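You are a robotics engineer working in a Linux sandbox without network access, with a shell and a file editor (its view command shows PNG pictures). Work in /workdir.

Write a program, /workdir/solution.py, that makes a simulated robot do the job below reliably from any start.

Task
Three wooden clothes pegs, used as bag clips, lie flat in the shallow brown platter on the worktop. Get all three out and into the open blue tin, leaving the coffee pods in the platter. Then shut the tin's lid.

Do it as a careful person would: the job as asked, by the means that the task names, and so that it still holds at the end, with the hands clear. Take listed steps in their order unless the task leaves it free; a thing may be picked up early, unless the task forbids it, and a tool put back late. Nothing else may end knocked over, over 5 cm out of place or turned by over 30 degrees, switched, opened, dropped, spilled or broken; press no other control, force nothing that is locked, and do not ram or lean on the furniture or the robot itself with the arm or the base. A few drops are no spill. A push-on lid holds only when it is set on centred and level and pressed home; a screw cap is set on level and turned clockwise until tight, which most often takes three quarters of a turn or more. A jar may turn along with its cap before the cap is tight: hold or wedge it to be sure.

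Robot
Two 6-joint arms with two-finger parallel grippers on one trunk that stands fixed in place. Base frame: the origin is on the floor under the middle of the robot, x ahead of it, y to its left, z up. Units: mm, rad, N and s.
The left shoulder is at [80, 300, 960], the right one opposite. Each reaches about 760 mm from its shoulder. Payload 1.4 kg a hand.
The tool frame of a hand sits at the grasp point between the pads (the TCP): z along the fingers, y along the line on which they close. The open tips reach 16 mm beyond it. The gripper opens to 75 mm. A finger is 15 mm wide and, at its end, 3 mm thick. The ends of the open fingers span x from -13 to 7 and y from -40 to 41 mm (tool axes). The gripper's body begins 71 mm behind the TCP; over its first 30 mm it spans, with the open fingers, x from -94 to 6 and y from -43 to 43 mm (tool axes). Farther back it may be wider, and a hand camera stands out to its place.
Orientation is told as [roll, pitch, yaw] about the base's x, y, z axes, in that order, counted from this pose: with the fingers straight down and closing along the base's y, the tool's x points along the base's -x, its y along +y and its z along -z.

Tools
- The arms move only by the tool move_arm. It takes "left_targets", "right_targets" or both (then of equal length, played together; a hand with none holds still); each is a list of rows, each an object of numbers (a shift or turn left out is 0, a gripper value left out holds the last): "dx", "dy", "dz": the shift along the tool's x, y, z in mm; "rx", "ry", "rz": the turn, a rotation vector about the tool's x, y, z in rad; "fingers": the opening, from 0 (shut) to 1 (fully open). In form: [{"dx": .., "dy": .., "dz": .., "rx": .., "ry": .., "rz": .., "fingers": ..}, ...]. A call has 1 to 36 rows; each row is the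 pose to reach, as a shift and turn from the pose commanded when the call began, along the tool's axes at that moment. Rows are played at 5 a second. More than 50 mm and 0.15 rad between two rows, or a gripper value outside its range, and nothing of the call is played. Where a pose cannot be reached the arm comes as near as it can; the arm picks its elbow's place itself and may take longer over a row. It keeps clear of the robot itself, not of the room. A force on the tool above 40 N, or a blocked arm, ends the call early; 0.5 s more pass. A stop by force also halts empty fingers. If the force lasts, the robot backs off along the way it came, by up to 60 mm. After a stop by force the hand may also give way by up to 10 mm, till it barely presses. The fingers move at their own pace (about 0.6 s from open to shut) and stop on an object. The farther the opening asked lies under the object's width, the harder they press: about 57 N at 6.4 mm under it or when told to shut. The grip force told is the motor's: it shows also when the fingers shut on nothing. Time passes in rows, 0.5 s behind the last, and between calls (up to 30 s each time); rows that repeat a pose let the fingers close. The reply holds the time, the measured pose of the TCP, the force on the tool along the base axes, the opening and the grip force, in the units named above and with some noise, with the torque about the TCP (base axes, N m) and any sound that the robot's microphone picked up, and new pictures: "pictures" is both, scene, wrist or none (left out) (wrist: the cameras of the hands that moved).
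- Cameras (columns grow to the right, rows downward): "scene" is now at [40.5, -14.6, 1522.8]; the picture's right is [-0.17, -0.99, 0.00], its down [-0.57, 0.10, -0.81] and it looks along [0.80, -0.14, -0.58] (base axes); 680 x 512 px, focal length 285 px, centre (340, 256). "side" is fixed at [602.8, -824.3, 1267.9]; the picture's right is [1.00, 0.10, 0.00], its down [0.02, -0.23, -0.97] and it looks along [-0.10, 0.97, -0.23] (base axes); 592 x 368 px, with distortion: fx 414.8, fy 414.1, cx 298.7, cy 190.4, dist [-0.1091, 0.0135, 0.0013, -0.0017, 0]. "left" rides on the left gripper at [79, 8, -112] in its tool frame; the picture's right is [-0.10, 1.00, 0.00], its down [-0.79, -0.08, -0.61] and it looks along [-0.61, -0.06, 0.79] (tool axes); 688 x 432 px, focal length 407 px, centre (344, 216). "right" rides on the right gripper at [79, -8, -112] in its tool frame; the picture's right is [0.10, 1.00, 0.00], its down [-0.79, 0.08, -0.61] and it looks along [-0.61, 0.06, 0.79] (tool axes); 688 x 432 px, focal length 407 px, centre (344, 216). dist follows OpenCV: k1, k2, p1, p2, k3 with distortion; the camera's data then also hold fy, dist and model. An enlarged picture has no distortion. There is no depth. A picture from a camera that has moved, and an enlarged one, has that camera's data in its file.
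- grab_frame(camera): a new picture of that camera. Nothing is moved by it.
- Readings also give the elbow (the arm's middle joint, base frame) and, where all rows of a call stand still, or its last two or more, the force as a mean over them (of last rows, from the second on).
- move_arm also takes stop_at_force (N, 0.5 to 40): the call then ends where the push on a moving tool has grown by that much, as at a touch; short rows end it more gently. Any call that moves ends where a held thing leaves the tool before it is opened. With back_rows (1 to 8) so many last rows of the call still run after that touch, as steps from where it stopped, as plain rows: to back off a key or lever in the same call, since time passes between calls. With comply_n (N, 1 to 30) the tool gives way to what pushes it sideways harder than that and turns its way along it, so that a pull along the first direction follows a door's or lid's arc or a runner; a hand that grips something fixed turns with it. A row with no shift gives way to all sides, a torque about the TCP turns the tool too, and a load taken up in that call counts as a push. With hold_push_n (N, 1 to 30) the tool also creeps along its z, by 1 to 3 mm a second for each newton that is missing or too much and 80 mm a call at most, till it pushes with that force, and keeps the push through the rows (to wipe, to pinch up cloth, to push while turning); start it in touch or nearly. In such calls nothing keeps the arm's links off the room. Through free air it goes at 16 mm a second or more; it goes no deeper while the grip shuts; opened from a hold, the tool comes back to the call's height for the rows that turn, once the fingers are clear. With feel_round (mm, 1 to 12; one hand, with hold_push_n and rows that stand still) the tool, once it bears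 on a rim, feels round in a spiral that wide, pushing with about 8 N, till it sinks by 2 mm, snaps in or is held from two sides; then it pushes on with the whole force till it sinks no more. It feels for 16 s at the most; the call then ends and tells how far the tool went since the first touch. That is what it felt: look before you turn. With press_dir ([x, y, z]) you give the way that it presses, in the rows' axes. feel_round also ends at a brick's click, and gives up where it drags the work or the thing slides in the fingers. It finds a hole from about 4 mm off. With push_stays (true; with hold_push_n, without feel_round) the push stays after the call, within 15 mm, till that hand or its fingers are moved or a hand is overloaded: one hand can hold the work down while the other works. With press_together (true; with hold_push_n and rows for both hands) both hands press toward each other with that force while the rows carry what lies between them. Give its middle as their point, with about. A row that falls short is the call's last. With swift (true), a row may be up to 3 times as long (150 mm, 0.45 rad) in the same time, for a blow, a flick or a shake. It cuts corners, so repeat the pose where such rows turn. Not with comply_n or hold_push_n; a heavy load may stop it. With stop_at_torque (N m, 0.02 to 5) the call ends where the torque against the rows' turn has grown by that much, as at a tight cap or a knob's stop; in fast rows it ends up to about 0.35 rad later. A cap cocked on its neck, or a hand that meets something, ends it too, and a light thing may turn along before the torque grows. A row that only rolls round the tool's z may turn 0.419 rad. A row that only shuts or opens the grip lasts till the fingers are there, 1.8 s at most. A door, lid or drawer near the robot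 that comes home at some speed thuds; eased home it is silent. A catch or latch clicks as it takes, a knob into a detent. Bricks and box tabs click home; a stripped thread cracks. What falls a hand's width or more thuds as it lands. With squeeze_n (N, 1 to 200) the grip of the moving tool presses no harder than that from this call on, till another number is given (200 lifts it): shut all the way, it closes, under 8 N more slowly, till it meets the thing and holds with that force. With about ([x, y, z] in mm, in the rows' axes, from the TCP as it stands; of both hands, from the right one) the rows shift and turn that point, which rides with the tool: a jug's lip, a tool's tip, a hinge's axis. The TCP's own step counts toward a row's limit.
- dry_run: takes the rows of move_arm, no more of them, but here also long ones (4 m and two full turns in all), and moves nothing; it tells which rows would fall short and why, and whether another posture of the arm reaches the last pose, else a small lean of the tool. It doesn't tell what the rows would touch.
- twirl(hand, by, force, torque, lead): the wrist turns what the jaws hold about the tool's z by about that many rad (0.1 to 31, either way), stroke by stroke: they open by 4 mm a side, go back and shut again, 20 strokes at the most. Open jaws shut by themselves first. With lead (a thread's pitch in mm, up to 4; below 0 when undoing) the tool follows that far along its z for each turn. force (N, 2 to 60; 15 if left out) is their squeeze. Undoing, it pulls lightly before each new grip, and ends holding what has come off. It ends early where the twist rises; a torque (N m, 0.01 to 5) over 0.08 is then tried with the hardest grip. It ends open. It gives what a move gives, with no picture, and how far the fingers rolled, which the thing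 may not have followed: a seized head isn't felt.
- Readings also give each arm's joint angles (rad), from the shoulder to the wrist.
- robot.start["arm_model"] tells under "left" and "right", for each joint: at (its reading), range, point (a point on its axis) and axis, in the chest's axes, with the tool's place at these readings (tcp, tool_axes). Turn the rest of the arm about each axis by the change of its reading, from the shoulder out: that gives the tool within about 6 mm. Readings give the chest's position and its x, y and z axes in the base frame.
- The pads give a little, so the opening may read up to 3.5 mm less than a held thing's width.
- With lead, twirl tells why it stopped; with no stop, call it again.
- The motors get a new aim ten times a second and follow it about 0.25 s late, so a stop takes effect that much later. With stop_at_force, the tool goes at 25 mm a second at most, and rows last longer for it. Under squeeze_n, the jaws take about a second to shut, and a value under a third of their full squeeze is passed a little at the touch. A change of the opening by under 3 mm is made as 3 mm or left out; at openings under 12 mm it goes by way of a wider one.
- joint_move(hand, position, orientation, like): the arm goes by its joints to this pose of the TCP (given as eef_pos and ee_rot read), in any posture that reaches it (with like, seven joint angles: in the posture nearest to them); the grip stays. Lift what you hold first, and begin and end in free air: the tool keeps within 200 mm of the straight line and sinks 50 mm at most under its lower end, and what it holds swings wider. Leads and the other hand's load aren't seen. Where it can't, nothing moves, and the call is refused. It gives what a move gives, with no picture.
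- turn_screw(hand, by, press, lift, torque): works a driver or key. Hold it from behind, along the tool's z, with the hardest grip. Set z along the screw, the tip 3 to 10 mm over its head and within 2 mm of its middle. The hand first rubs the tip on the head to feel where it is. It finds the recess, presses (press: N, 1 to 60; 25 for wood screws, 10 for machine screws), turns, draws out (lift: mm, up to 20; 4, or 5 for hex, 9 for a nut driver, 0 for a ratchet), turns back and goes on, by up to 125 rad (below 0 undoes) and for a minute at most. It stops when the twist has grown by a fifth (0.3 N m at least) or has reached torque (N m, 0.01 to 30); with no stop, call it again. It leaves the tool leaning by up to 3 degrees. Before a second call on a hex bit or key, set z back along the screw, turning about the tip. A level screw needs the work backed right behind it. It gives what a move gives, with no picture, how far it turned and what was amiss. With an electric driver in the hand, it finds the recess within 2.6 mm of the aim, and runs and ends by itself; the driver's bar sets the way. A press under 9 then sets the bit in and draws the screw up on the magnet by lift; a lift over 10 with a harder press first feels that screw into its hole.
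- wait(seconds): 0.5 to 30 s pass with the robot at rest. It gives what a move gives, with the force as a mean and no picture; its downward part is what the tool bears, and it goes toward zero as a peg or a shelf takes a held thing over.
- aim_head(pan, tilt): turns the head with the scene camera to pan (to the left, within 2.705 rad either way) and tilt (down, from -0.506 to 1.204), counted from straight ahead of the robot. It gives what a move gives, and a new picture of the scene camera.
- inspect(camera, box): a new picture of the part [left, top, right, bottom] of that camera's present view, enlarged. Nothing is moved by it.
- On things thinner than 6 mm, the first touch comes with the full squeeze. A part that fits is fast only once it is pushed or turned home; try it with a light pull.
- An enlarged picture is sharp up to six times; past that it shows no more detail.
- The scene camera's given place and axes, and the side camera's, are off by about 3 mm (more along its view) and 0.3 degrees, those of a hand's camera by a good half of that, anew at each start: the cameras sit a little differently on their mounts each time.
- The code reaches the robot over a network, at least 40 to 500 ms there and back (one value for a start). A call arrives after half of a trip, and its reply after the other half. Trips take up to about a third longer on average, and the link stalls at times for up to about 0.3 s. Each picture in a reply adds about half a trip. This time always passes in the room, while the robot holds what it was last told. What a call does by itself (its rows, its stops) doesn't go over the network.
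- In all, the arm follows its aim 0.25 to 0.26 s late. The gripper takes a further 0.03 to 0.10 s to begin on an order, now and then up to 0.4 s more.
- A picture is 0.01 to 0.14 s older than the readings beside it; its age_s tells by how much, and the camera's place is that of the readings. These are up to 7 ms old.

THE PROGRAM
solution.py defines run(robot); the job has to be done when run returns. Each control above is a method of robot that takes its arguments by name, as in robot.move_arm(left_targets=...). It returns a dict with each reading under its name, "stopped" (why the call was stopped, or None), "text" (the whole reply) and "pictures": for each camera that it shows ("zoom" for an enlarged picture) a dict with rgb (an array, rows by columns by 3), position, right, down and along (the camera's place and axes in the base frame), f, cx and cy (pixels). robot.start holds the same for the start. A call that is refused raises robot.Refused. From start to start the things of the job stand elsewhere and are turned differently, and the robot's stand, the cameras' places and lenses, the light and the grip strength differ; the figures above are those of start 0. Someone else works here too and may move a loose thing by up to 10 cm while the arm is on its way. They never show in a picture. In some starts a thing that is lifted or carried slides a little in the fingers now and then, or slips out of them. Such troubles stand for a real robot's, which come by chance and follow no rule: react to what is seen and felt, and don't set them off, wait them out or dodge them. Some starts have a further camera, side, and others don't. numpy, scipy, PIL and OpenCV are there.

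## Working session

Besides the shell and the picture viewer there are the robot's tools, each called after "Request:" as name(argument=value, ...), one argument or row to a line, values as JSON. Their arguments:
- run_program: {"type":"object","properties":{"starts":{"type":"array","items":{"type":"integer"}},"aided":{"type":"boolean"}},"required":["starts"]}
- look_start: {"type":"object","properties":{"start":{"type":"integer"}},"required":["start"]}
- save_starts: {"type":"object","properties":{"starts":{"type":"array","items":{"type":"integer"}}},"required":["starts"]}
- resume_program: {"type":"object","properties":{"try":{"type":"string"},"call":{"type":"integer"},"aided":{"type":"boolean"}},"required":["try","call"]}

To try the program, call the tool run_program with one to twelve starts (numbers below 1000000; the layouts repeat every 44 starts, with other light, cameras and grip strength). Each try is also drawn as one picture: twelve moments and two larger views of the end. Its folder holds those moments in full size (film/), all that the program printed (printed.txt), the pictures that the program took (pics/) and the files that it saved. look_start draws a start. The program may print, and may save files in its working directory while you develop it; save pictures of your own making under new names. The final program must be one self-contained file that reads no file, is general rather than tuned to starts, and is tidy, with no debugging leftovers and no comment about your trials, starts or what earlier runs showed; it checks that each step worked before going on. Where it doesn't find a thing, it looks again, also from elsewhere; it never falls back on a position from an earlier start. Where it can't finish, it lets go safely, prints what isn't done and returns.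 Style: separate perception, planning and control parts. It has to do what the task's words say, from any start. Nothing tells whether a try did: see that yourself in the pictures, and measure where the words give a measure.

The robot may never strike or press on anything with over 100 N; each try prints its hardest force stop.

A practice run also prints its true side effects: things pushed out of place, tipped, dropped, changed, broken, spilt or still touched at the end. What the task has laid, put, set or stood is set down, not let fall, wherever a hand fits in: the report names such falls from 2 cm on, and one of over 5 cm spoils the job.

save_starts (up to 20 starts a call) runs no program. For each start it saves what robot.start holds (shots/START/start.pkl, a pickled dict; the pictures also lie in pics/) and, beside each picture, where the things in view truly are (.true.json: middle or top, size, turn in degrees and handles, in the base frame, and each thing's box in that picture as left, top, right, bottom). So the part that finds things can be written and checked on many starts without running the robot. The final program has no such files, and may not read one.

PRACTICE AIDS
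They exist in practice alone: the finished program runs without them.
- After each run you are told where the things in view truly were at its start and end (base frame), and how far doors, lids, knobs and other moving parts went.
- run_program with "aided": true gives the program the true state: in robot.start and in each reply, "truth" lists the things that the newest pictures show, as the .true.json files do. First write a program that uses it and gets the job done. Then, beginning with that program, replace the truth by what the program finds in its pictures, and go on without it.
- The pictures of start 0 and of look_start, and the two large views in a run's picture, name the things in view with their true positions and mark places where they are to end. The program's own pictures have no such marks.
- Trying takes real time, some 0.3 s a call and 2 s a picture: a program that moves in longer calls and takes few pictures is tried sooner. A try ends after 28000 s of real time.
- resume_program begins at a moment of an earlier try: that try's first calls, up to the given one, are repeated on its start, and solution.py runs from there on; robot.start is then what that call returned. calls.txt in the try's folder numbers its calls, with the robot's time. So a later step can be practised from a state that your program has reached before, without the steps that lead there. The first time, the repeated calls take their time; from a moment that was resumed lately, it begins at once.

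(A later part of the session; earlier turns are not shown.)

```bash
cd /workdir && cat dev/d_hand.py dev/x_log.py
```

```text
# =============================================================================
# Control
# =============================================================================

class Setback(Exception):
    """A step did not work out; the job looks again and tries anew."""


class Hand:
    """Moves one arm along stances, and keeps track of the pose it has been told."""

    ROW_KEYS = ("dx", "dy", "dz", "rx", "ry", "rz")

    def __init__(self, robot, name):
        self.robot, self.name = robot, name
        self.arm = ArmModel(robot.start, name)
        self.reply = robot.start
        self.told = self.reading()
        self.trim = np.zeros(3)     # added to the aim against the soft joints' lag
        self.adrift = False         # a call was cut short, so `told` is only an estimate
        self.sounds = ""

    def reading(self):
        return read_pose(self.reply, self.name)

    @property
    def pose(self):
        return self.arm.as_true(*self.reading())

    @property
    def stance(self):
        return self.arm.stance(*self.pose)

    @property
    def opening(self):
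        return self.reply[self.name + "_grip_width"]

    @property
    def holds_peg(self):
        return 6.0 < self.opening < 16.0

    @property
    def force(self):
        return np.array(self.reply[self.name + "_force"], float)

    def as_told(self, stances):
        return list(zip(*self.arm.as_read(*self.arm.pose(stances))))

    def call(self, rows, **options):
        """Play rows; tells whether they all ran."""
        try:
            self.reply = self.robot.move_arm(**{self.name + "_targets": rows}, **options)
        except self.robot.Refused as refusal:
            raise Setback(f"a move was refused: {refusal}") from None
        self.sounds += " ".join(line for line in self.reply["text"].splitlines() if line.startswith("heard"))
        return not self.reply["stopped"] and "out of reach" not in self.reply["text"]

    def play(self, poses, dwell=0, opening=None, **options):
        """Go through poses as the motors read them, one a row; tells whether it got to the end."""
        poses = poses + poses[-1:] * dwell
        for first in range(0, len(poses), 36):
            chunk, (tcp, axes) = poses[first:first + 36], self.told
            rows = [dict(zip(self.ROW_KEYS, map(float, (*((p - tcp) @ axes), *Rotation.from_matrix(axes.T @ a).as_rotvec()))))
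                    for p, a in chunk]
            if opening is not None:
                for row in rows:
                    row["fingers"] = opening / FULL_OPENING
            if not self.call(rows, **options):
                self.told, self.trim, self.adrift = self.reading(), np.zeros(3), True
                return False
            self.told = chunk[-1]
        return True

    def follow(self, stances, step=25.0, **options):
        """Go through stances in rows of about `step` mm; tells whether it got to the end."""
        tcp, axes = self.told
        keys = np.vstack([self.arm.stance(*self.arm.as_true(tcp - self.trim, axes)), stances])
        fine = blend(keys, 40)
        tcps, frames = self.arm.as_read(*self.arm.pose(fine))
        turns = Rotation.from_matrix(frames[1:] @ np.swapaxes(frames[:-1], 1, 2)).magnitude()
        lengths = np.maximum(np.linalg.norm(np.diff(tcps, axis=0), axis=1) / step, turns / min(0.12, step / 180.0))
        along = np.append(0.0, np.cumsum(lengths + 1e-9))
        marks = np.linspace(0.0, along[-1], int(np.ceil(along[-1])) + 1)[1:]
        rows = np.column_stack([np.interp(marks, along, column) for column in fine.T])
        return self.play([(tcp + self.trim, axes) for tcp, axes in self.as_told(rows)], **options)

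    def reach(self, stances, step=25.0, **options):
        if not self.follow(stances, step, **options):
            raise Setback("the arm did not get there: " + (self.reply["stopped"] or "out of reach"))

    def withdraw(self, stances, step):
        """Leave a tight place by way of stances, going on after an interruption."""
        self.relax()
        for stance in stances:
            if not self.follow([stance], step):
                self.follow([stance], step)

    def anchor(self, stance):
        """In free air, tell a stance outright, so that the told pose is known again."""
        (tcp, axes), = self.as_told(stance[None])
        try:
            self.reply = self.robot.joint_move(hand=self.name, position=tcp.tolist(), like=list(self.reply[self.name + "_joint angles"]),
                                               orientation=Rotation.from_matrix(axes @ TOOL_DOWN).as_euler("xyz").tolist())
        except self.robot.Refused as refusal:
            log('anchor refused', refusal)
            return
        self.told, self.adrift = (tcp, axes), False

    def nudge(self, shift, step=5.0, **options):
        """Shift the aim without turning the hand."""
        tcp, axes = self.told
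        count = max(1, int(np.ceil(np.linalg.norm(shift) / step)))
        self.trim = self.trim + shift
        return self.play([(tcp + np.asarray(shift) * (k + 1) / count, axes) for k in range(count)], **options)

    def settle(self, tip, tolerance=1.5, axes=(1.0, 1.0, 1.0), rounds=3):
        """Trim the aim till the fingertips are at a place, along the chosen base axes."""
        for _ in range(rounds):
            error = (tip[:3] - self.stance[:3]) * axes
            if np.linalg.norm(error) < tolerance:
                return
            self.nudge(np.clip(error, -8.0, 8.0), dwell=1)

    def relax(self):
        """Have the next move take the trim out of the aim."""
        self.trim = np.zeros(3)

    def grip(self, opening, squeeze=200.0):
        self.call([{"fingers": opening / FULL_OPENING}] * 3, squeeze_n=squeeze)

    def pinch_gently(self, squeeze):
        """Shut on a wall without a jolt."""
        self.call([{"fingers": width / FULL_OPENING} for width in np.arange(self.opening, 13.0, -3.5) for _ in range(2)])
        self.call([{"fingers": 0.0}] * 8, squeeze_n=5.0)
        self.grip(0.0, squeeze)

    def release_gently(self, opening):
        self.grip(0.0, 3.0)
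        self.call([{"fingers": width / FULL_OPENING} for width in np.arange(self.opening + 3.5, opening + 3.5, 3.5) for _ in range(3)])

    def touch_down(self, height, doubt=12.0):
        """Sink till the fingertips stop following, about at a height; tells whether they met something."""
        stalled = 0
        for _ in range(16):
            before = self.stance[2]
            stride = float(np.clip(before - height - 4.0, 4.0, 12.0))
            if before < height - doubt or not self.nudge(-stride * UP, step=4.0, dwell=1):
                return False
            stalled = stalled + 1 if before - self.stance[2] < 1.0 else 0
            if stalled >= (1 if self.stance[2] < height + 5.0 else 2) and self.stance[2] < height + doubt or stalled > 4:
                return self.stance[2] < height + doubt
        return False

    def press_till_click(self, spot):
        """Press down ever harder while holding the fingertips over a spot; tells whether a catch clicked.

        The soft joints give way forward under the load, so the aim is drawn back step by step.
        """
        target = np.append(spot[:3], self.stance[3:])
        aims = [self.arm.stance(*self.arm.as_true(*self.told))]
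        start = self.stance
        while "click" not in self.sounds and aims[0][2] - aims[-1][2] < 190.0 and self.force[2] < 32.0:
            drift = np.clip(target - self.stance, -5.0, 5.0) * (1, 1, 0, 1, 1, 0)
            aims.append(aims[-1] + drift - (0.0, 0.0, 7.0, 0.0, 0.0, 0.0))
            if not self.play(self.as_told(blend(np.array(aims[-2:]), 2)[1:]), dwell=1):
                return "click" in self.sounds
            DBG.setdefault('press', []).append((aims[0][2] - aims[-1][2], *self.force, *(self.stance - start)[:3], *np.degrees((self.stance - aims[-1])[3:5])))
            if np.linalg.norm((self.stance - start)[:2]) > 16.0 or start[2] - self.stance[2] > 25.0:
                break
        self.play(self.as_told(np.array(aims[::-1])))
        return "click" in self.sounds


import pickle, io, contextlib, traceback
np.set_printoptions(precision=1, suppress=True, linewidth=250)
DBG = {}
NOW = [0.0]
def log(*a): print(f'{NOW[0]:.0f}', *a)
JOB = []
def dump():
    sc = JOB[0].scene
    return sc and dict(top=(sc.worktop.inward, sc.worktop.edge), platter=sc.platter.xy, tin=(sc.tin.xy, sc.tin.yaw, sc.tin.lid), pegs=[(p.centre, p.axes) for p in sc.pegs], pods=[p.xy for p in sc.pods], white=dict(JOB[0].eyes.white), err={a.hand: list(a.sightings) for a in JOB[0].arms})
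def SNAP(): JOB[0].eyes.zoom(np.append(JOB[0].scene.platter.xy, 900.0), 260.0)
class Recorder:
    def __init__(self, robot):
        self.rd0 = {}; self.robot, self.start, self.Refused, self.pics, self.n, self.last = robot, robot.start, robot.Refused, [], 0, None
    def __getattr__(self, name):
        def call(**k):
            r = getattr(self.robot, name)(**k); self.n += 1; self.rd = r if 'left_eef_pos' in r else getattr(self, 'rd0', {}); self.rd0 = self.rd; NOW[0] = r.get('time_s', NOW[0])
            if r.get('stopped'): log('   STOP', self.n, r['stopped'])
            for l in r['text'].splitlines():
                if 'out of reach' in l or (l.startswith('heard') and 'click' not in l): log('   !', self.n, l[:150])
            for cam, p in r.get('pictures', {}).items():
                self.pics.append(dict(p, rgb=cv2.imencode('.png', p['rgb'])[1], cam=cam, scene=dump(), call=self.n, t=NOW[0], truth=r.get('truth'), reply={k: v for k, v in self.rd.items() if k.startswith(('left', 'right'))}))
            if r.get('pictures') and r.get('truth'):
                t = [(t['centre'][:2], t['yaw']) for t in r['truth'] if t['name'] == 'soda tin']
                if t and (self.last is None or np.abs(np.subtract(t[0][0], self.last)).max() > 2.5): self.last = t[0][0]; log('   TRUE tin', t[0])
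            return r
        return call
def run(robot):
    buf = io.StringIO(); R = Recorder(robot)
    try:
        with contextlib.redirect_stdout(buf):
            try: JOB[:] = [Job(R)]; JOB[0].run()
            except Exception: traceback.print_exc(file=buf); raise
    finally:
        open('log.txt','w').write(buf.getvalue()); pickle.dump(R.pics, open('pics.pkl','wb'))
```

```bash
cd /workdir && cat dev/c_plan.py
```

```text
# =============================================================================
# Planning
# =============================================================================

STANCE_PROBE = np.array([0.5, 0.5, 0.5, 0.004, 0.004, 0.004])
STANCE_SCALE = np.array([1.0, 1.0, 1.0, 120.0, 120.0, 70.0])    # mm of travel that a unit is worth
DROPS = (36.0, 70.0, 120.0)                 # height of a peg over the tin's floor at release, best first
JOINT_ROOM = 12.0
BODY_ROOM = 16.0
GRASP_OPENING = 34.0
RELEASE_OPENING = 21.0
WALL_OPENING = 34.0
VIEW_HEIGHT = 58.0
EASY_GRASP = 60.0
LID_STANDOFF = 26.0
LID_PRESS_SPOT = np.array([68.0, 0.0])      # from the hinge, and along it


@dataclass(frozen=True)
class Plan:
    stances: np.ndarray
    cost: float
    sound: bool                 # within reach and clear of everything
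    choice: np.ndarray = None   # the parameters found, to start from when planning again
    held: Peg = None            # the peg as it will sit in the hand, tool frame
    drop: float = 0.0


def blend(stances, parts):
    """Cut each leg between stances into equal parts."""
    share = (np.arange(parts) / parts)[:, None]
    legs = stances[..., :-1, None, :] + np.diff(stances, axis=-2)[..., None, :] * share
    return np.concatenate([legs.reshape(stances.shape[:-2] + (-1, 6)), stances[..., -1:, :]], -2)


def raised(stance, height):
    return stance + np.append(height * UP, np.zeros(3))


def flatten(*parts):
    return np.concatenate([np.reshape(part, (len(part), -1)) for part in parts], 1)


def body_room(arm, scene, tcp, axes, lid=None):
    """Room at the joints, and round the hand's body, camera and forearm."""
    joints, balls = arm.posture(tcp, axes)
    distance = np.minimum.reduce([
        scene.ground_distance(balls), scene.platter.wall_distance(balls), scene.appliance_distance(balls),
        scene.small_things_distance(balls), scene.tin.solid_distance(balls), scene.tin.lid_distance(balls, lid)])
    return joints, distance - arm.radii


def body_strain(joints, body):
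    return flatten(3.0 * hinge(JOINT_ROOM - joints), hinge(BODY_ROOM - body))


def body_is_clear(joints, body):
    return joints.min() > 0.5 * JOINT_ROOM and body.min() > 0.4 * BODY_ROOM


def furniture_distance(scene, points):
    return np.minimum.reduce([scene.tin.solid_distance(points), scene.tin.lid_distance(points),
                              scene.appliance_distance(points)])


def best_of(residuals, seeds, probe, tries):
    """Refine the most promising seeds and give the best result."""
    costs = np.concatenate([(residuals(batch) ** 2).sum(1) for batch in np.array_split(seeds, 1 + len(seeds) // 100)])
    return min((minimise(residuals, seeds[index], probe) for index in np.argsort(costs)[:tries]), key=lambda r: r[1])


def plan_grasp(arm, scene, peg, hold, seed=None):
    """From a viewing stance down to a grasp about `hold` mm from the peg's middle toward its head.

    Parameters: hold, azimuth, tilt, lean, and the viewing stance's set-back and tilt.
    """
    others = scene.without(peg)
    fingers, toes = finger_points(GRASP_OPENING), finger_points(GRASP_OPENING)[:4]
    ends = peg.centre + np.outer((-1.0, 1.0), peg.axes[:, 0] * Peg.HALF[0])

    def mismatch(x):
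        return wrap(2.0 * (x[:, 1] - peg.yaw)) / 2.0

    def grips(x):
        low = np.column_stack([peg.centre + peg.axes[:, 0] * x[:, :1], x[:, 1:4]])
        toe = carried(toes, *tool_pose(low))
        low[:, 2] += (scene.platter.surface(toe) - toe[..., 2]).max(1)
        high = low.copy()
        high[:, :3] += UP * VIEW_HEIGHT - heading(x[:, 1]) * x[:, 4:5]
        high[:, 4] = x[:, 5]
        return np.stack([high, low], 1)

    def rooms(x):
        tcp, axes = tool_pose(blend(grips(x), 3))
        points = carried(fingers, tcp, axes)
        return (*body_room(arm, scene, tcp, axes), furniture_distance(scene, points),
                others.small_things_distance(points), scene.platter.wall_distance(points))

    def residuals(x):
        joints, body, furniture, neighbours, wall = rooms(x)
        seen = arm.in_picture(*tool_pose(grips(x)[:, 0]), ends)
        return flatten(body_strain(joints, body), hinge(BODY_ROOM - furniture), hinge(6.0 - neighbours),
                       hinge(2.0 - wall), 0.5 * (x[:, 0] - hold), 3.0 * hinge(np.abs(x[:, 0]) - 21.0),
                       10.0 * mismatch(x), 60.0 * hinge(np.abs(mismatch(x)) - 0.3), 70.0 * x[:, 3],
                       8.0 * (x[:, 2] - 0.7), 0.03 * (x[:, 4] - 15.0), 10.0 * (x[:, 5] - x[:, 2]),
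                       12.0 * hinge(np.abs(seen) - 0.85))

    seeds = np.array([(hold, peg.yaw + flip + skew, tilt, 0.0, 30.0, tilt) for flip in (0.0, np.pi)
                      for skew in (-0.4, 0.0, 0.4) for tilt in (-0.7, -0.3, 0.1, 0.4, 0.6, 0.8)])
    x, cost = best_of(residuals, seeds if seed is None else seed[None], (0.5, 0.004, 0.004, 0.004, 0.5, 0.004), 2)
    joints, body, furniture, neighbours, wall = rooms(x[None])
    tcp, axes = tool_pose(grips(x[None])[0])
    skew = mismatch(x[None])[0]
    lying = turn(2, skew) @ peg.axes
    middle = peg.centre + (peg.axes[:, 0] - lying[:, 0]) * x[0]
    sound = (body_is_clear(joints, body) and furniture.min() > 6.0 and neighbours.min() > 0.0 and wall.min() > -4.0
             and abs(skew) < 0.55 and abs(x[3]) < 0.22 and abs(x[0]) < 25.0)
    return Plan(arm.stance(tcp, axes), cost, sound, x, Peg((middle - tcp[1]) @ axes[1], axes[1].T @ lying))


def plan_release(arm, scene, held, seed=None):
    """From above the tin down into it, so that the held peg ends as low as the hand allows."""
    tin = scene.tin
    fingers, outline = finger_points(RELEASE_OPENING), held.outline()

    def rooms(x):
        tcp, axes = arm.pose(blend(x.reshape(-1, 3, 6), 3))
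        finger, peg = carried(fingers, tcp, axes), carried(outline, tcp, axes)
        round_peg = np.minimum(tin.well_distance(peg), tin.lid_distance(peg))
        round_peg[:, -1] = -tin.plan_distance(peg[:, -1]) - Tin.WALL
        return (*body_room(arm, scene, tcp, axes), np.minimum(tin.well_distance(finger), tin.lid_distance(finger)),
                round_peg, peg[..., 2] - Tin.FLOOR)

    def residuals(x, allowed):
        keys = x.reshape(-1, 3, 6)
        joints, body, finger, peg, heights = rooms(x)
        drop = heights[:, -1].mean(1) - Peg.HALF[2]
        return flatten(body_strain(joints, body + 4.0), hinge(7.0 - finger), 0.8 * hinge(13.0 - peg),
                       2.0 * hinge(Tin.RIM - Tin.FLOOR + 16.0 - heights[:, 0].min(1)), hinge(10.0 - heights[:, -1].min(1)),
                       9.0 * drop / allowed, hinge(drop - allowed), 0.2 * (keys[:, 1, 2] - keys[:, ::2, 2].mean(1)),
                       0.05 * np.diff(keys, axis=1) * STANCE_SCALE * (1, 1, 0.3, 1, 1, 1), 3.0 * keys[..., 4])

    out = heading(arm.bearing(tin.xy))[:2]
    for allowed in DROPS:
        seeds = np.array([np.concatenate([(*(tin.xy + out * shift), Tin.RIM + rise, pitch + 0.002 * rise, swing, roll)
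                                          for rise in np.linspace(35.0, allowed - 100.0, 3)])
                          for roll in np.linspace(-1.9, 1.9, 9) for pitch in (0.3, 0.55, 0.8)
                          for swing in (-0.3, 0.0, 0.3) for shift in (-15.0, 15.0)])
        x, cost = best_of(lambda x: residuals(x, allowed), seeds if seed is None else seed[None], np.tile(STANCE_PROBE, 3), 3)
        joints, body, finger, peg, heights = rooms(x[None])
        drop = heights[0, -1].mean() - Peg.HALF[2]
        sound = body_is_clear(joints, body) and finger.min() > 3.0 and peg.min() > 7.0 and drop < allowed + 8.0
        if sound:
            break
    return Plan(x.reshape(3, 6), cost + 4.0 * (allowed - DROPS[0]), sound, x, held, drop)


def outer_points(opening, held=None):
    return finger_points(opening) if held is None else np.vstack([finger_points(opening), held.outline()])


def free_room(arm, scene, stances, points):
    """Room at the joints, round the hand's body, and round some points that the hand carries through free air."""
    tcp, axes = arm.pose(stances)
    outer = carried(points, tcp, axes)
    return (*body_room(arm, scene, tcp, axes),
            np.minimum.reduce([furniture_distance(scene, outer), scene.ground_distance(outer),
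                               scene.platter.wall_distance(outer), scene.small_things_distance(outer)]))


def plan_view(arm, scene, targets, seeds, wishes, held=None):
    """A stance in free air from which the hand's camera has the targets in the clear part of its picture."""
    points = outer_points(GRASP_OPENING, held)

    def residuals(x):
        joints, body, outer = free_room(arm, scene, x, points)
        seen = arm.in_picture(*arm.pose(x), targets)
        return flatten(body_strain(joints - 6.0, body - 12.0), hinge(30.0 - outer),
                       20.0 * hinge(np.abs(seen - (0.0, -0.56)) - (0.65, 0.3)), *wishes(x))

    x, cost = best_of(residuals, seeds, STANCE_PROBE, 3)
    joints, body, outer = free_room(arm, scene, x[None], points)
    return Plan(x[None], cost, body_is_clear(joints, body) and outer.min() > 15.0)


def plan_sighting(arm, scene, targets, work, held=None):
    """A view of the targets from a stance that is much like the one in which the hand will work."""
    back = -arm.pose(work)[1][:, 2]
    seeds = np.array([work + np.append(back * length + UP * rise, (tilt, 0.0, 0.0))
                      for length in (30.0, 70.0, 110.0, 150.0) for rise in (-30.0, 0.0, 50.0) for tilt in (-0.2, 0.0, 0.2)])
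    return plan_view(arm, scene, targets, seeds, lambda x: [(x - work) * (0.025, 0.025, 0.025, 12.0, 12.0, 12.0)], held)


def plan_lookout(arm, scene, middle):
    """A view past the tin, steeply down on the ground round a place."""
    patch = middle + 60.0 * heading(np.arange(6) * np.pi / 3)

    def wishes(x):
        eye = carried(arm.eye[None], *arm.pose(x))
        rays = patch[:, None] + (eye - patch)[:, :, None] * np.linspace(0.1, 0.9, 9)[:, None]
        span = np.linalg.norm(eye[:, 0] - middle, axis=1)
        return [0.3 * hinge(18.0 - np.minimum(scene.tin.solid_distance(rays), scene.tin.lid_distance(rays))),
                0.02 * (span - 300.0), 12.0 * (1.0 - (eye[:, 0, 2] - middle[2]) / span), 2.0 * x[:, 4:]]

    out = heading(arm.bearing(middle))
    seeds = np.array([(*(middle - out * back + UP * rise), pitch, swing, roll) for back in (30.0, 110.0, 190.0)
                      for rise in (130.0, 220.0) for pitch in (0.3, 0.7) for swing in (-0.4, 0.0, 0.4)
                      for roll in np.linspace(-1.6, 1.6, 5)])
    return plan_view(arm, scene, patch, seeds, wishes)


def plan_transit(arm, scene, begin, end, opening, held=None):
    """A path through free air by way of two stances; a held peg stays over the worktop."""
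    points = outer_points(opening, held)

    def stances(x):
        ends = np.broadcast_to(np.array([begin, end]), (len(x), 2, 6))
        return np.concatenate([ends[:, :1], x.reshape(-1, 2, 6), ends[:, 1:]], 1)

    def residuals(x):
        keys = stances(x)
        path = blend(keys, 6)[:, 1:-1]
        joints, body, outer = free_room(arm, scene, path, points)
        overhang = hinge(50.0 - scene.worktop.depth(path)) * (held is not None)
        return flatten(body_strain(joints, body - 10.0), hinge(24.0 - outer), 0.1 * overhang,
                       hinge(200.0 - np.linalg.norm(path[..., :2] - arm.base[:2], axis=-1)),
                       0.03 * np.diff(keys, axis=1) * STANCE_SCALE)

    straight = blend(np.array([begin, end]), 3)[1:3]
    random = np.random.default_rng(0)
    detours = random.normal(size=(160, 1, 6)) * (70, 70, 0, 0.2, 0.2, 0.3) + random.normal(size=(160, 2, 6)) * (40, 40, 0, 0, 0, 0)
    detours[..., 2:4] += random.uniform(size=(160, 1, 1)) * (170.0, 0.5)
    seeds = np.concatenate([straight[None], straight + detours]).reshape(-1, 12)
    x, cost = best_of(residuals, seeds, np.tile(STANCE_PROBE, 2), 3)
    keys = stances(x[None])[0]
    sound = all(room.min() > min(least, room[[0, -1]].min() - 2.0)
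                for room, least in zip(free_room(arm, scene, blend(keys, 20), points), (5.0, 8.0, 8.0)))
    return Plan(keys, cost, sound)


def rest_stance(arm):
    """Drawn back beside the trunk, out of the head camera's view of the worktop."""
    return np.array([*(arm.base[:2] + (195.0, arm.side * 115.0)), WORKTOP_Z + 150.0, 0.35, 0.0, 0.0])


def plan_shutting(arm, scene, seed=None):
    """Shut fingertips come up behind the lid and follow its arc down onto the tin.

    Parameters: the wrist's angles at the start, half way and the end, and where the tips touch at the start.
    """
    tin, fingers = scene.tin, finger_points(0.0)
    toes = fingers[:, 2] >= 8.0
    margins = np.minimum(0.2 * (8.0 - fingers[:, 2]), 8.0)
    shares = np.append(0.0, np.linspace(0.0, 1.0, 9))
    angles, frames = tin.lid * (1.0 - shares), tin.lid_axes(tin.lid * (1.0 - shares))
    weights = np.column_stack([np.interp(shares, (0.0, 0.5, 1.0), column) for column in np.eye(3)])
    standoff = np.append(LID_STANDOFF, np.zeros(9))

    def stances(x):
        spot = x[:, None, 9:] + (LID_PRESS_SPOT - x[:, None, 9:]) * shares[:, None]
        local = np.concatenate([spot, np.full(spot.shape[:2] + (1,), Tin.LID_MIDDLE[2] + Tin.LID_HALF[2])], -1)
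        rows = np.concatenate([tin.pivot + (frames @ local[..., None])[..., 0], weights @ x[:, :9].reshape(-1, 3, 3)], -1)
        beyond = ((carried(fingers[toes], *arm.pose(rows)) - rows[..., None, :3]) * frames[:, None, :, 2]).sum(-1)
        rows[..., :3] += (standoff - beyond.min(-1))[..., None] * frames[:, :, 2]
        return rows

    def rooms(x):
        tcp, axes = arm.pose(stances(x))
        points = carried(fingers, tcp, axes)
        behind = box_distance((points - tin.pivot) @ frames, Tin.LID_MIDDLE - 12.0 * UP, np.eye(3), Tin.LID_HALF + 12.0 * UP)
        return (*body_room(arm, scene, tcp, axes, angles), np.minimum(behind, tin.lid_distance(points, angles)),
                np.minimum(tin.solid_distance(points), scene.appliance_distance(points)))

    def residuals(x):
        joints, body, lid, others = rooms(x)
        wrist = x[:, :9].reshape(-1, 3, 3)
        return flatten(body_strain(joints, body), 0.6 * hinge(margins - lid), hinge(margins - others),
                       3.0 * np.diff(wrist, axis=1), 6.0 * wrist[:, 2, 1], 4.0 * (wrist[:, 2, 0] - 0.35), wrist[:, 2, 2],
                       0.25 * (x[:, 9] - 66.0), 0.12 * x[:, 10], hinge(np.abs(x[:, 10]) - 28.0), hinge(50.0 - x[:, 9]))

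    seeds = np.array([(pitch, swing, roll, pitch, 0.7 * swing, roll, 0.8 * pitch, 0.4 * swing, roll, 66.0, 0.0)
                      for pitch in (0.3, 0.6, 0.9, 1.2) for swing in np.linspace(-1.2, 1.2, 7)
                      for roll in np.linspace(-1.8, 1.8, 7)])
    x, cost = best_of(residuals, seeds if seed is None else seed[None], [0.004] * 9 + [0.5] * 2, 5)
    joints, body, lid, others = rooms(x[None])
    sound = body_is_clear(joints, body) and lid.min() > -5.0 and others.min() > -2.0
    softness = (0.05 * hinge(np.linalg.norm(tin.xy - arm.base[:2]) - 450.0)) ** 2     # a stretched arm presses weakly
    return Plan(stances(x[None])[0], cost + softness, sound, x)


def shifted(scene, name, shift):
    """The scene after the tin, or the platter with all that lies in it, has slid along the worktop."""
    if name == "tin":
        return replace(scene, tin=replace(scene.tin, xy=scene.tin.xy + shift))
    pegs = [replace(peg, centre=peg.centre + np.append(shift, 0.0) * (scene.platter.radius_of(peg.centre) < Platter.RADIUS))
            for peg in scene.pegs]
    return replace(scene, platter=Platter(scene.platter.xy + shift), pegs=pegs, pods=[Pod(pod.xy + shift) for pod in scene.pods])


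def pinch_places(scene, name):
    """Edges by which the tin or platter can be held: the middles, the walls' normals, and the ways into the walls."""
    if name == "platter":
        out, sin, cos = heading(np.arange(24) * np.pi / 12), np.sin(Platter.SLOPE), np.cos(Platter.SLOPE)
        return np.append(scene.platter.xy, Platter.RIM) + out * Platter.RADIUS, UP * cos - out * sin, -out * cos - UP * sin
    tin, lid = scene.tin, scene.tin.lid_axes()
    places = [(np.append(tin.xy, Tin.RIM) + normal * (Tin.HALF[side % 2] - 1.0), normal, -UP)
              for side in (1, 2, 3) for normal in [heading(tin.yaw + side * np.pi / 2)]]
    places += [(tin.pivot + lid @ (Tin.LID_MIDDLE + (0.0, side * Tin.LID_HALF[1], 0.0)), lid[:, 2], -side * lid[:, 1])
               for side in (-1.0, 1.0)]
    return tuple(map(np.array, zip(*places)))


def plan_slide(arm, scene, name, shift):
    """Pinch an edge of the tin or platter and slide it: approach, hold, half way, arrival, retreat.

    Parameters: which edge, which finger is outside, where along the edge, and the fingers' slant along it.
    """
    fingers = finger_points(WALL_OPENING)
    shares, backs = np.array([0.0, 0.0, 0.5, 1.0, 1.0]), np.array([-24.0, 20.0, 20.0, 20.0, -24.0])
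    scenes = [shifted(scene, name, shift * share) for share in shares]
    places = pinch_places(scene, name)

    def poses(x):
        edge, normal, into = (part[np.round(x[:, 0]).astype(int)] for part in places)
        sideways = np.cross(normal, into)
        along = into * np.cos(x[:, 3:]) + sideways * np.sin(x[:, 3:])
        across = normal * np.sign(x[:, 1:2])
        way = (along + into) / ((along + into) * into).sum(-1, keepdims=True)
        tips = (edge + sideways * x[:, 2:3])[:, None] + np.append(shift, 0.0) * shares[:, None] + way[:, None] * backs[:, None]
        axes = np.repeat(np.stack([np.cross(across, along), across, along], -1)[:, None], len(shares), 1)
        return tips - axes @ TIP, axes

    def rooms(x):
        tcp, axes = poses(x)
        found = []
        for index, now in enumerate(scenes):
            points = carried(fingers, tcp[:, index], axes[:, index])
            walls = np.maximum(now.tin.solid_distance(points), now.tin.well_distance(points) if name == "tin" else -np.inf)
            found.append((*body_room(arm, now, tcp[:, index], axes[:, index]), np.minimum.reduce([
                walls, now.tin.lid_distance(points), now.platter.wall_distance(points), now.appliance_distance(points),
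                now.small_things_distance(points), now.ground_distance(points) + 8.0])))
        return [np.stack(part, 1) for part in zip(*found)]

    def residuals(x):
        joints, body, finger = rooms(x)
        lever = places[0][np.round(x[:, 0]).astype(int), :2] - getattr(scene, name).xy
        return flatten(body_strain(joints, body), hinge(11.0 - finger), 0.06 * lever @ (shift[1], -shift[0]) / np.linalg.norm(shift),
                       0.2 * x[:, 2], hinge(np.abs(x[:, 2]) - 20.0), 5.0 * x[:, 3], 40.0 * hinge(np.abs(x[:, 3]) - 0.9))

    seeds = np.array([(edge, outside, 0.0, slant) for edge in range(len(places[0])) for outside in (-1, 1)
                      for slant in np.linspace(-0.9, 0.9, 7)])
    x, cost = best_of(residuals, seeds, (0.004, 0.004, 0.5, 0.004), 3)
    joints, body, finger = rooms(x[None])
    tcp, axes = poses(x[None])
    DBG['slide'] = (x, [r.min() for r in rooms(x[None])])
    return Plan(arm.stance(tcp[0], axes[0]), cost, body_is_clear(joints, body) and finger.min() > 3.0, x)


def best_arm(arms, planner, *details):
    """The arm for which a planner finds the best plan, and that plan."""
    return min(((arm, planner(arm, *details)) for arm in arms), key=lambda option: (not option[1].sound, option[1].cost))


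@dataclass(frozen=True)
class Transfer:
    arm: ArmModel
    peg: Peg
    grasp: Plan
    release: Plan

    def resembles(self, other):
        return (self.arm is other.arm and np.linalg.norm(self.peg.centre - other.peg.centre) < 15.0
                and abs(self.grasp.choice[0] - other.grasp.choice[0]) < 10.0)


def choose_transfer(arms, scene, failures=(), pegs=None):
    """The easiest way to bring one of the pegs into the tin, or None; ways that have failed count as harder."""
    options = [Transfer(arm, peg, plan_grasp(arm, scene, peg, hold), None)
               for peg in pegs or scene.pegs for arm in arms for hold in (-19.0, 0.0, 19.0)
               if np.linalg.norm(peg.centre - arm.base) < 740.0 and np.linalg.norm(scene.tin.xy - arm.base[:2]) < 700.0]

    def cost(option):
        return (option.grasp.cost + (option.release.cost if option.release else 0.0)
                + 150.0 * sum(option.resembles(failure) for failure in failures))

    best = None
    for option in sorted((option for option in options if option.grasp.sound), key=cost):
        if best is not None and cost(option) + 20.0 > cost(best):
            break
        option = replace(option, release=plan_release(option.arm, scene, option.grasp.held))
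        if option.release.sound and (best is None or cost(option) < cost(best)):
            best = option
    return best


def slide_is_free(scene, name, shift):
    """Whether a slide keeps the tin and the platter on the worktop, apart, and off any peg that lies outside."""
    for share in (0.25, 0.5, 0.75, 1.0):
        now = shifted(scene, name, shift * share)
        gap, gap_before = (each.tin.plan_distance(each.platter.outline()).min() for each in (now, scene))
        strays = [peg.outline() for peg in scene.pegs if scene.platter.radius_of(peg.centre) > Platter.RADIUS]
        if gap < min(12.0, gap_before - 1.0) or any(
                now.tin.plan_distance(stray).min() < 5.0 if name == "tin" else now.platter.radius_of(stray).min() < 120.0
                for stray in strays):
            return False
    return (now.worktop.depth(now.platter.xy) > 130.0 and now.worktop.depth(now.tin.xy) > 25.0
            and abs((now.tin.xy - now.platter.xy) @ now.worktop.along) < Worktop.FREE_SPAN)


def make_room(arms, scene):
    """The shortest slides, of the tin and then of the platter, that bring the pegs within easy reach."""
    top = scene.worktop
    forward = -top.inward * hinge(top.depth(scene.tin.xy) - 60.0)
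    tin_shifts = [np.zeros(2)] + [top.along * aside + forward for aside in np.arange(-5, 6) * 42.0]
    options = [[(name, shift) for name, shift in (("tin", tin_shift), ("platter", -top.inward * pull)) if np.linalg.norm(shift) > 20.0]
               for tin_shift in tin_shifts for pull in (0.0, 50.0, 95.0, 135.0)]
    fallback = []
    for slides in sorted(filter(None, options), key=lambda slides: sum(60.0 + np.linalg.norm(shift) for _, shift in slides)):
        scenes = list(accumulate(slides, lambda now, slide: shifted(now, *slide), initial=scene))
        if not all(slide_is_free(now, *slide) for now, slide in zip(scenes, slides)):
            continue
        transfers = list(takewhile(bool, (choose_transfer(arms, replace(scenes[-1], pegs=[peg])) for peg in scenes[-1].pegs[::-1])))
        if len(transfers) == len(scene.pegs): log('   option', slides, [(t.arm.hand[0], round(t.grasp.cost), round(t.release.drop)) for t in transfers])
        if len(transfers) < len(scene.pegs) or not all(best_arm(arms, plan_slide, now, *slide)[1].sound for now, slide in zip(scenes, slides)):
            continue
        if max(transfer.grasp.cost for transfer in transfers) < EASY_GRASP:
            return slides
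        fallback = fallback or slides
    return fallback
```

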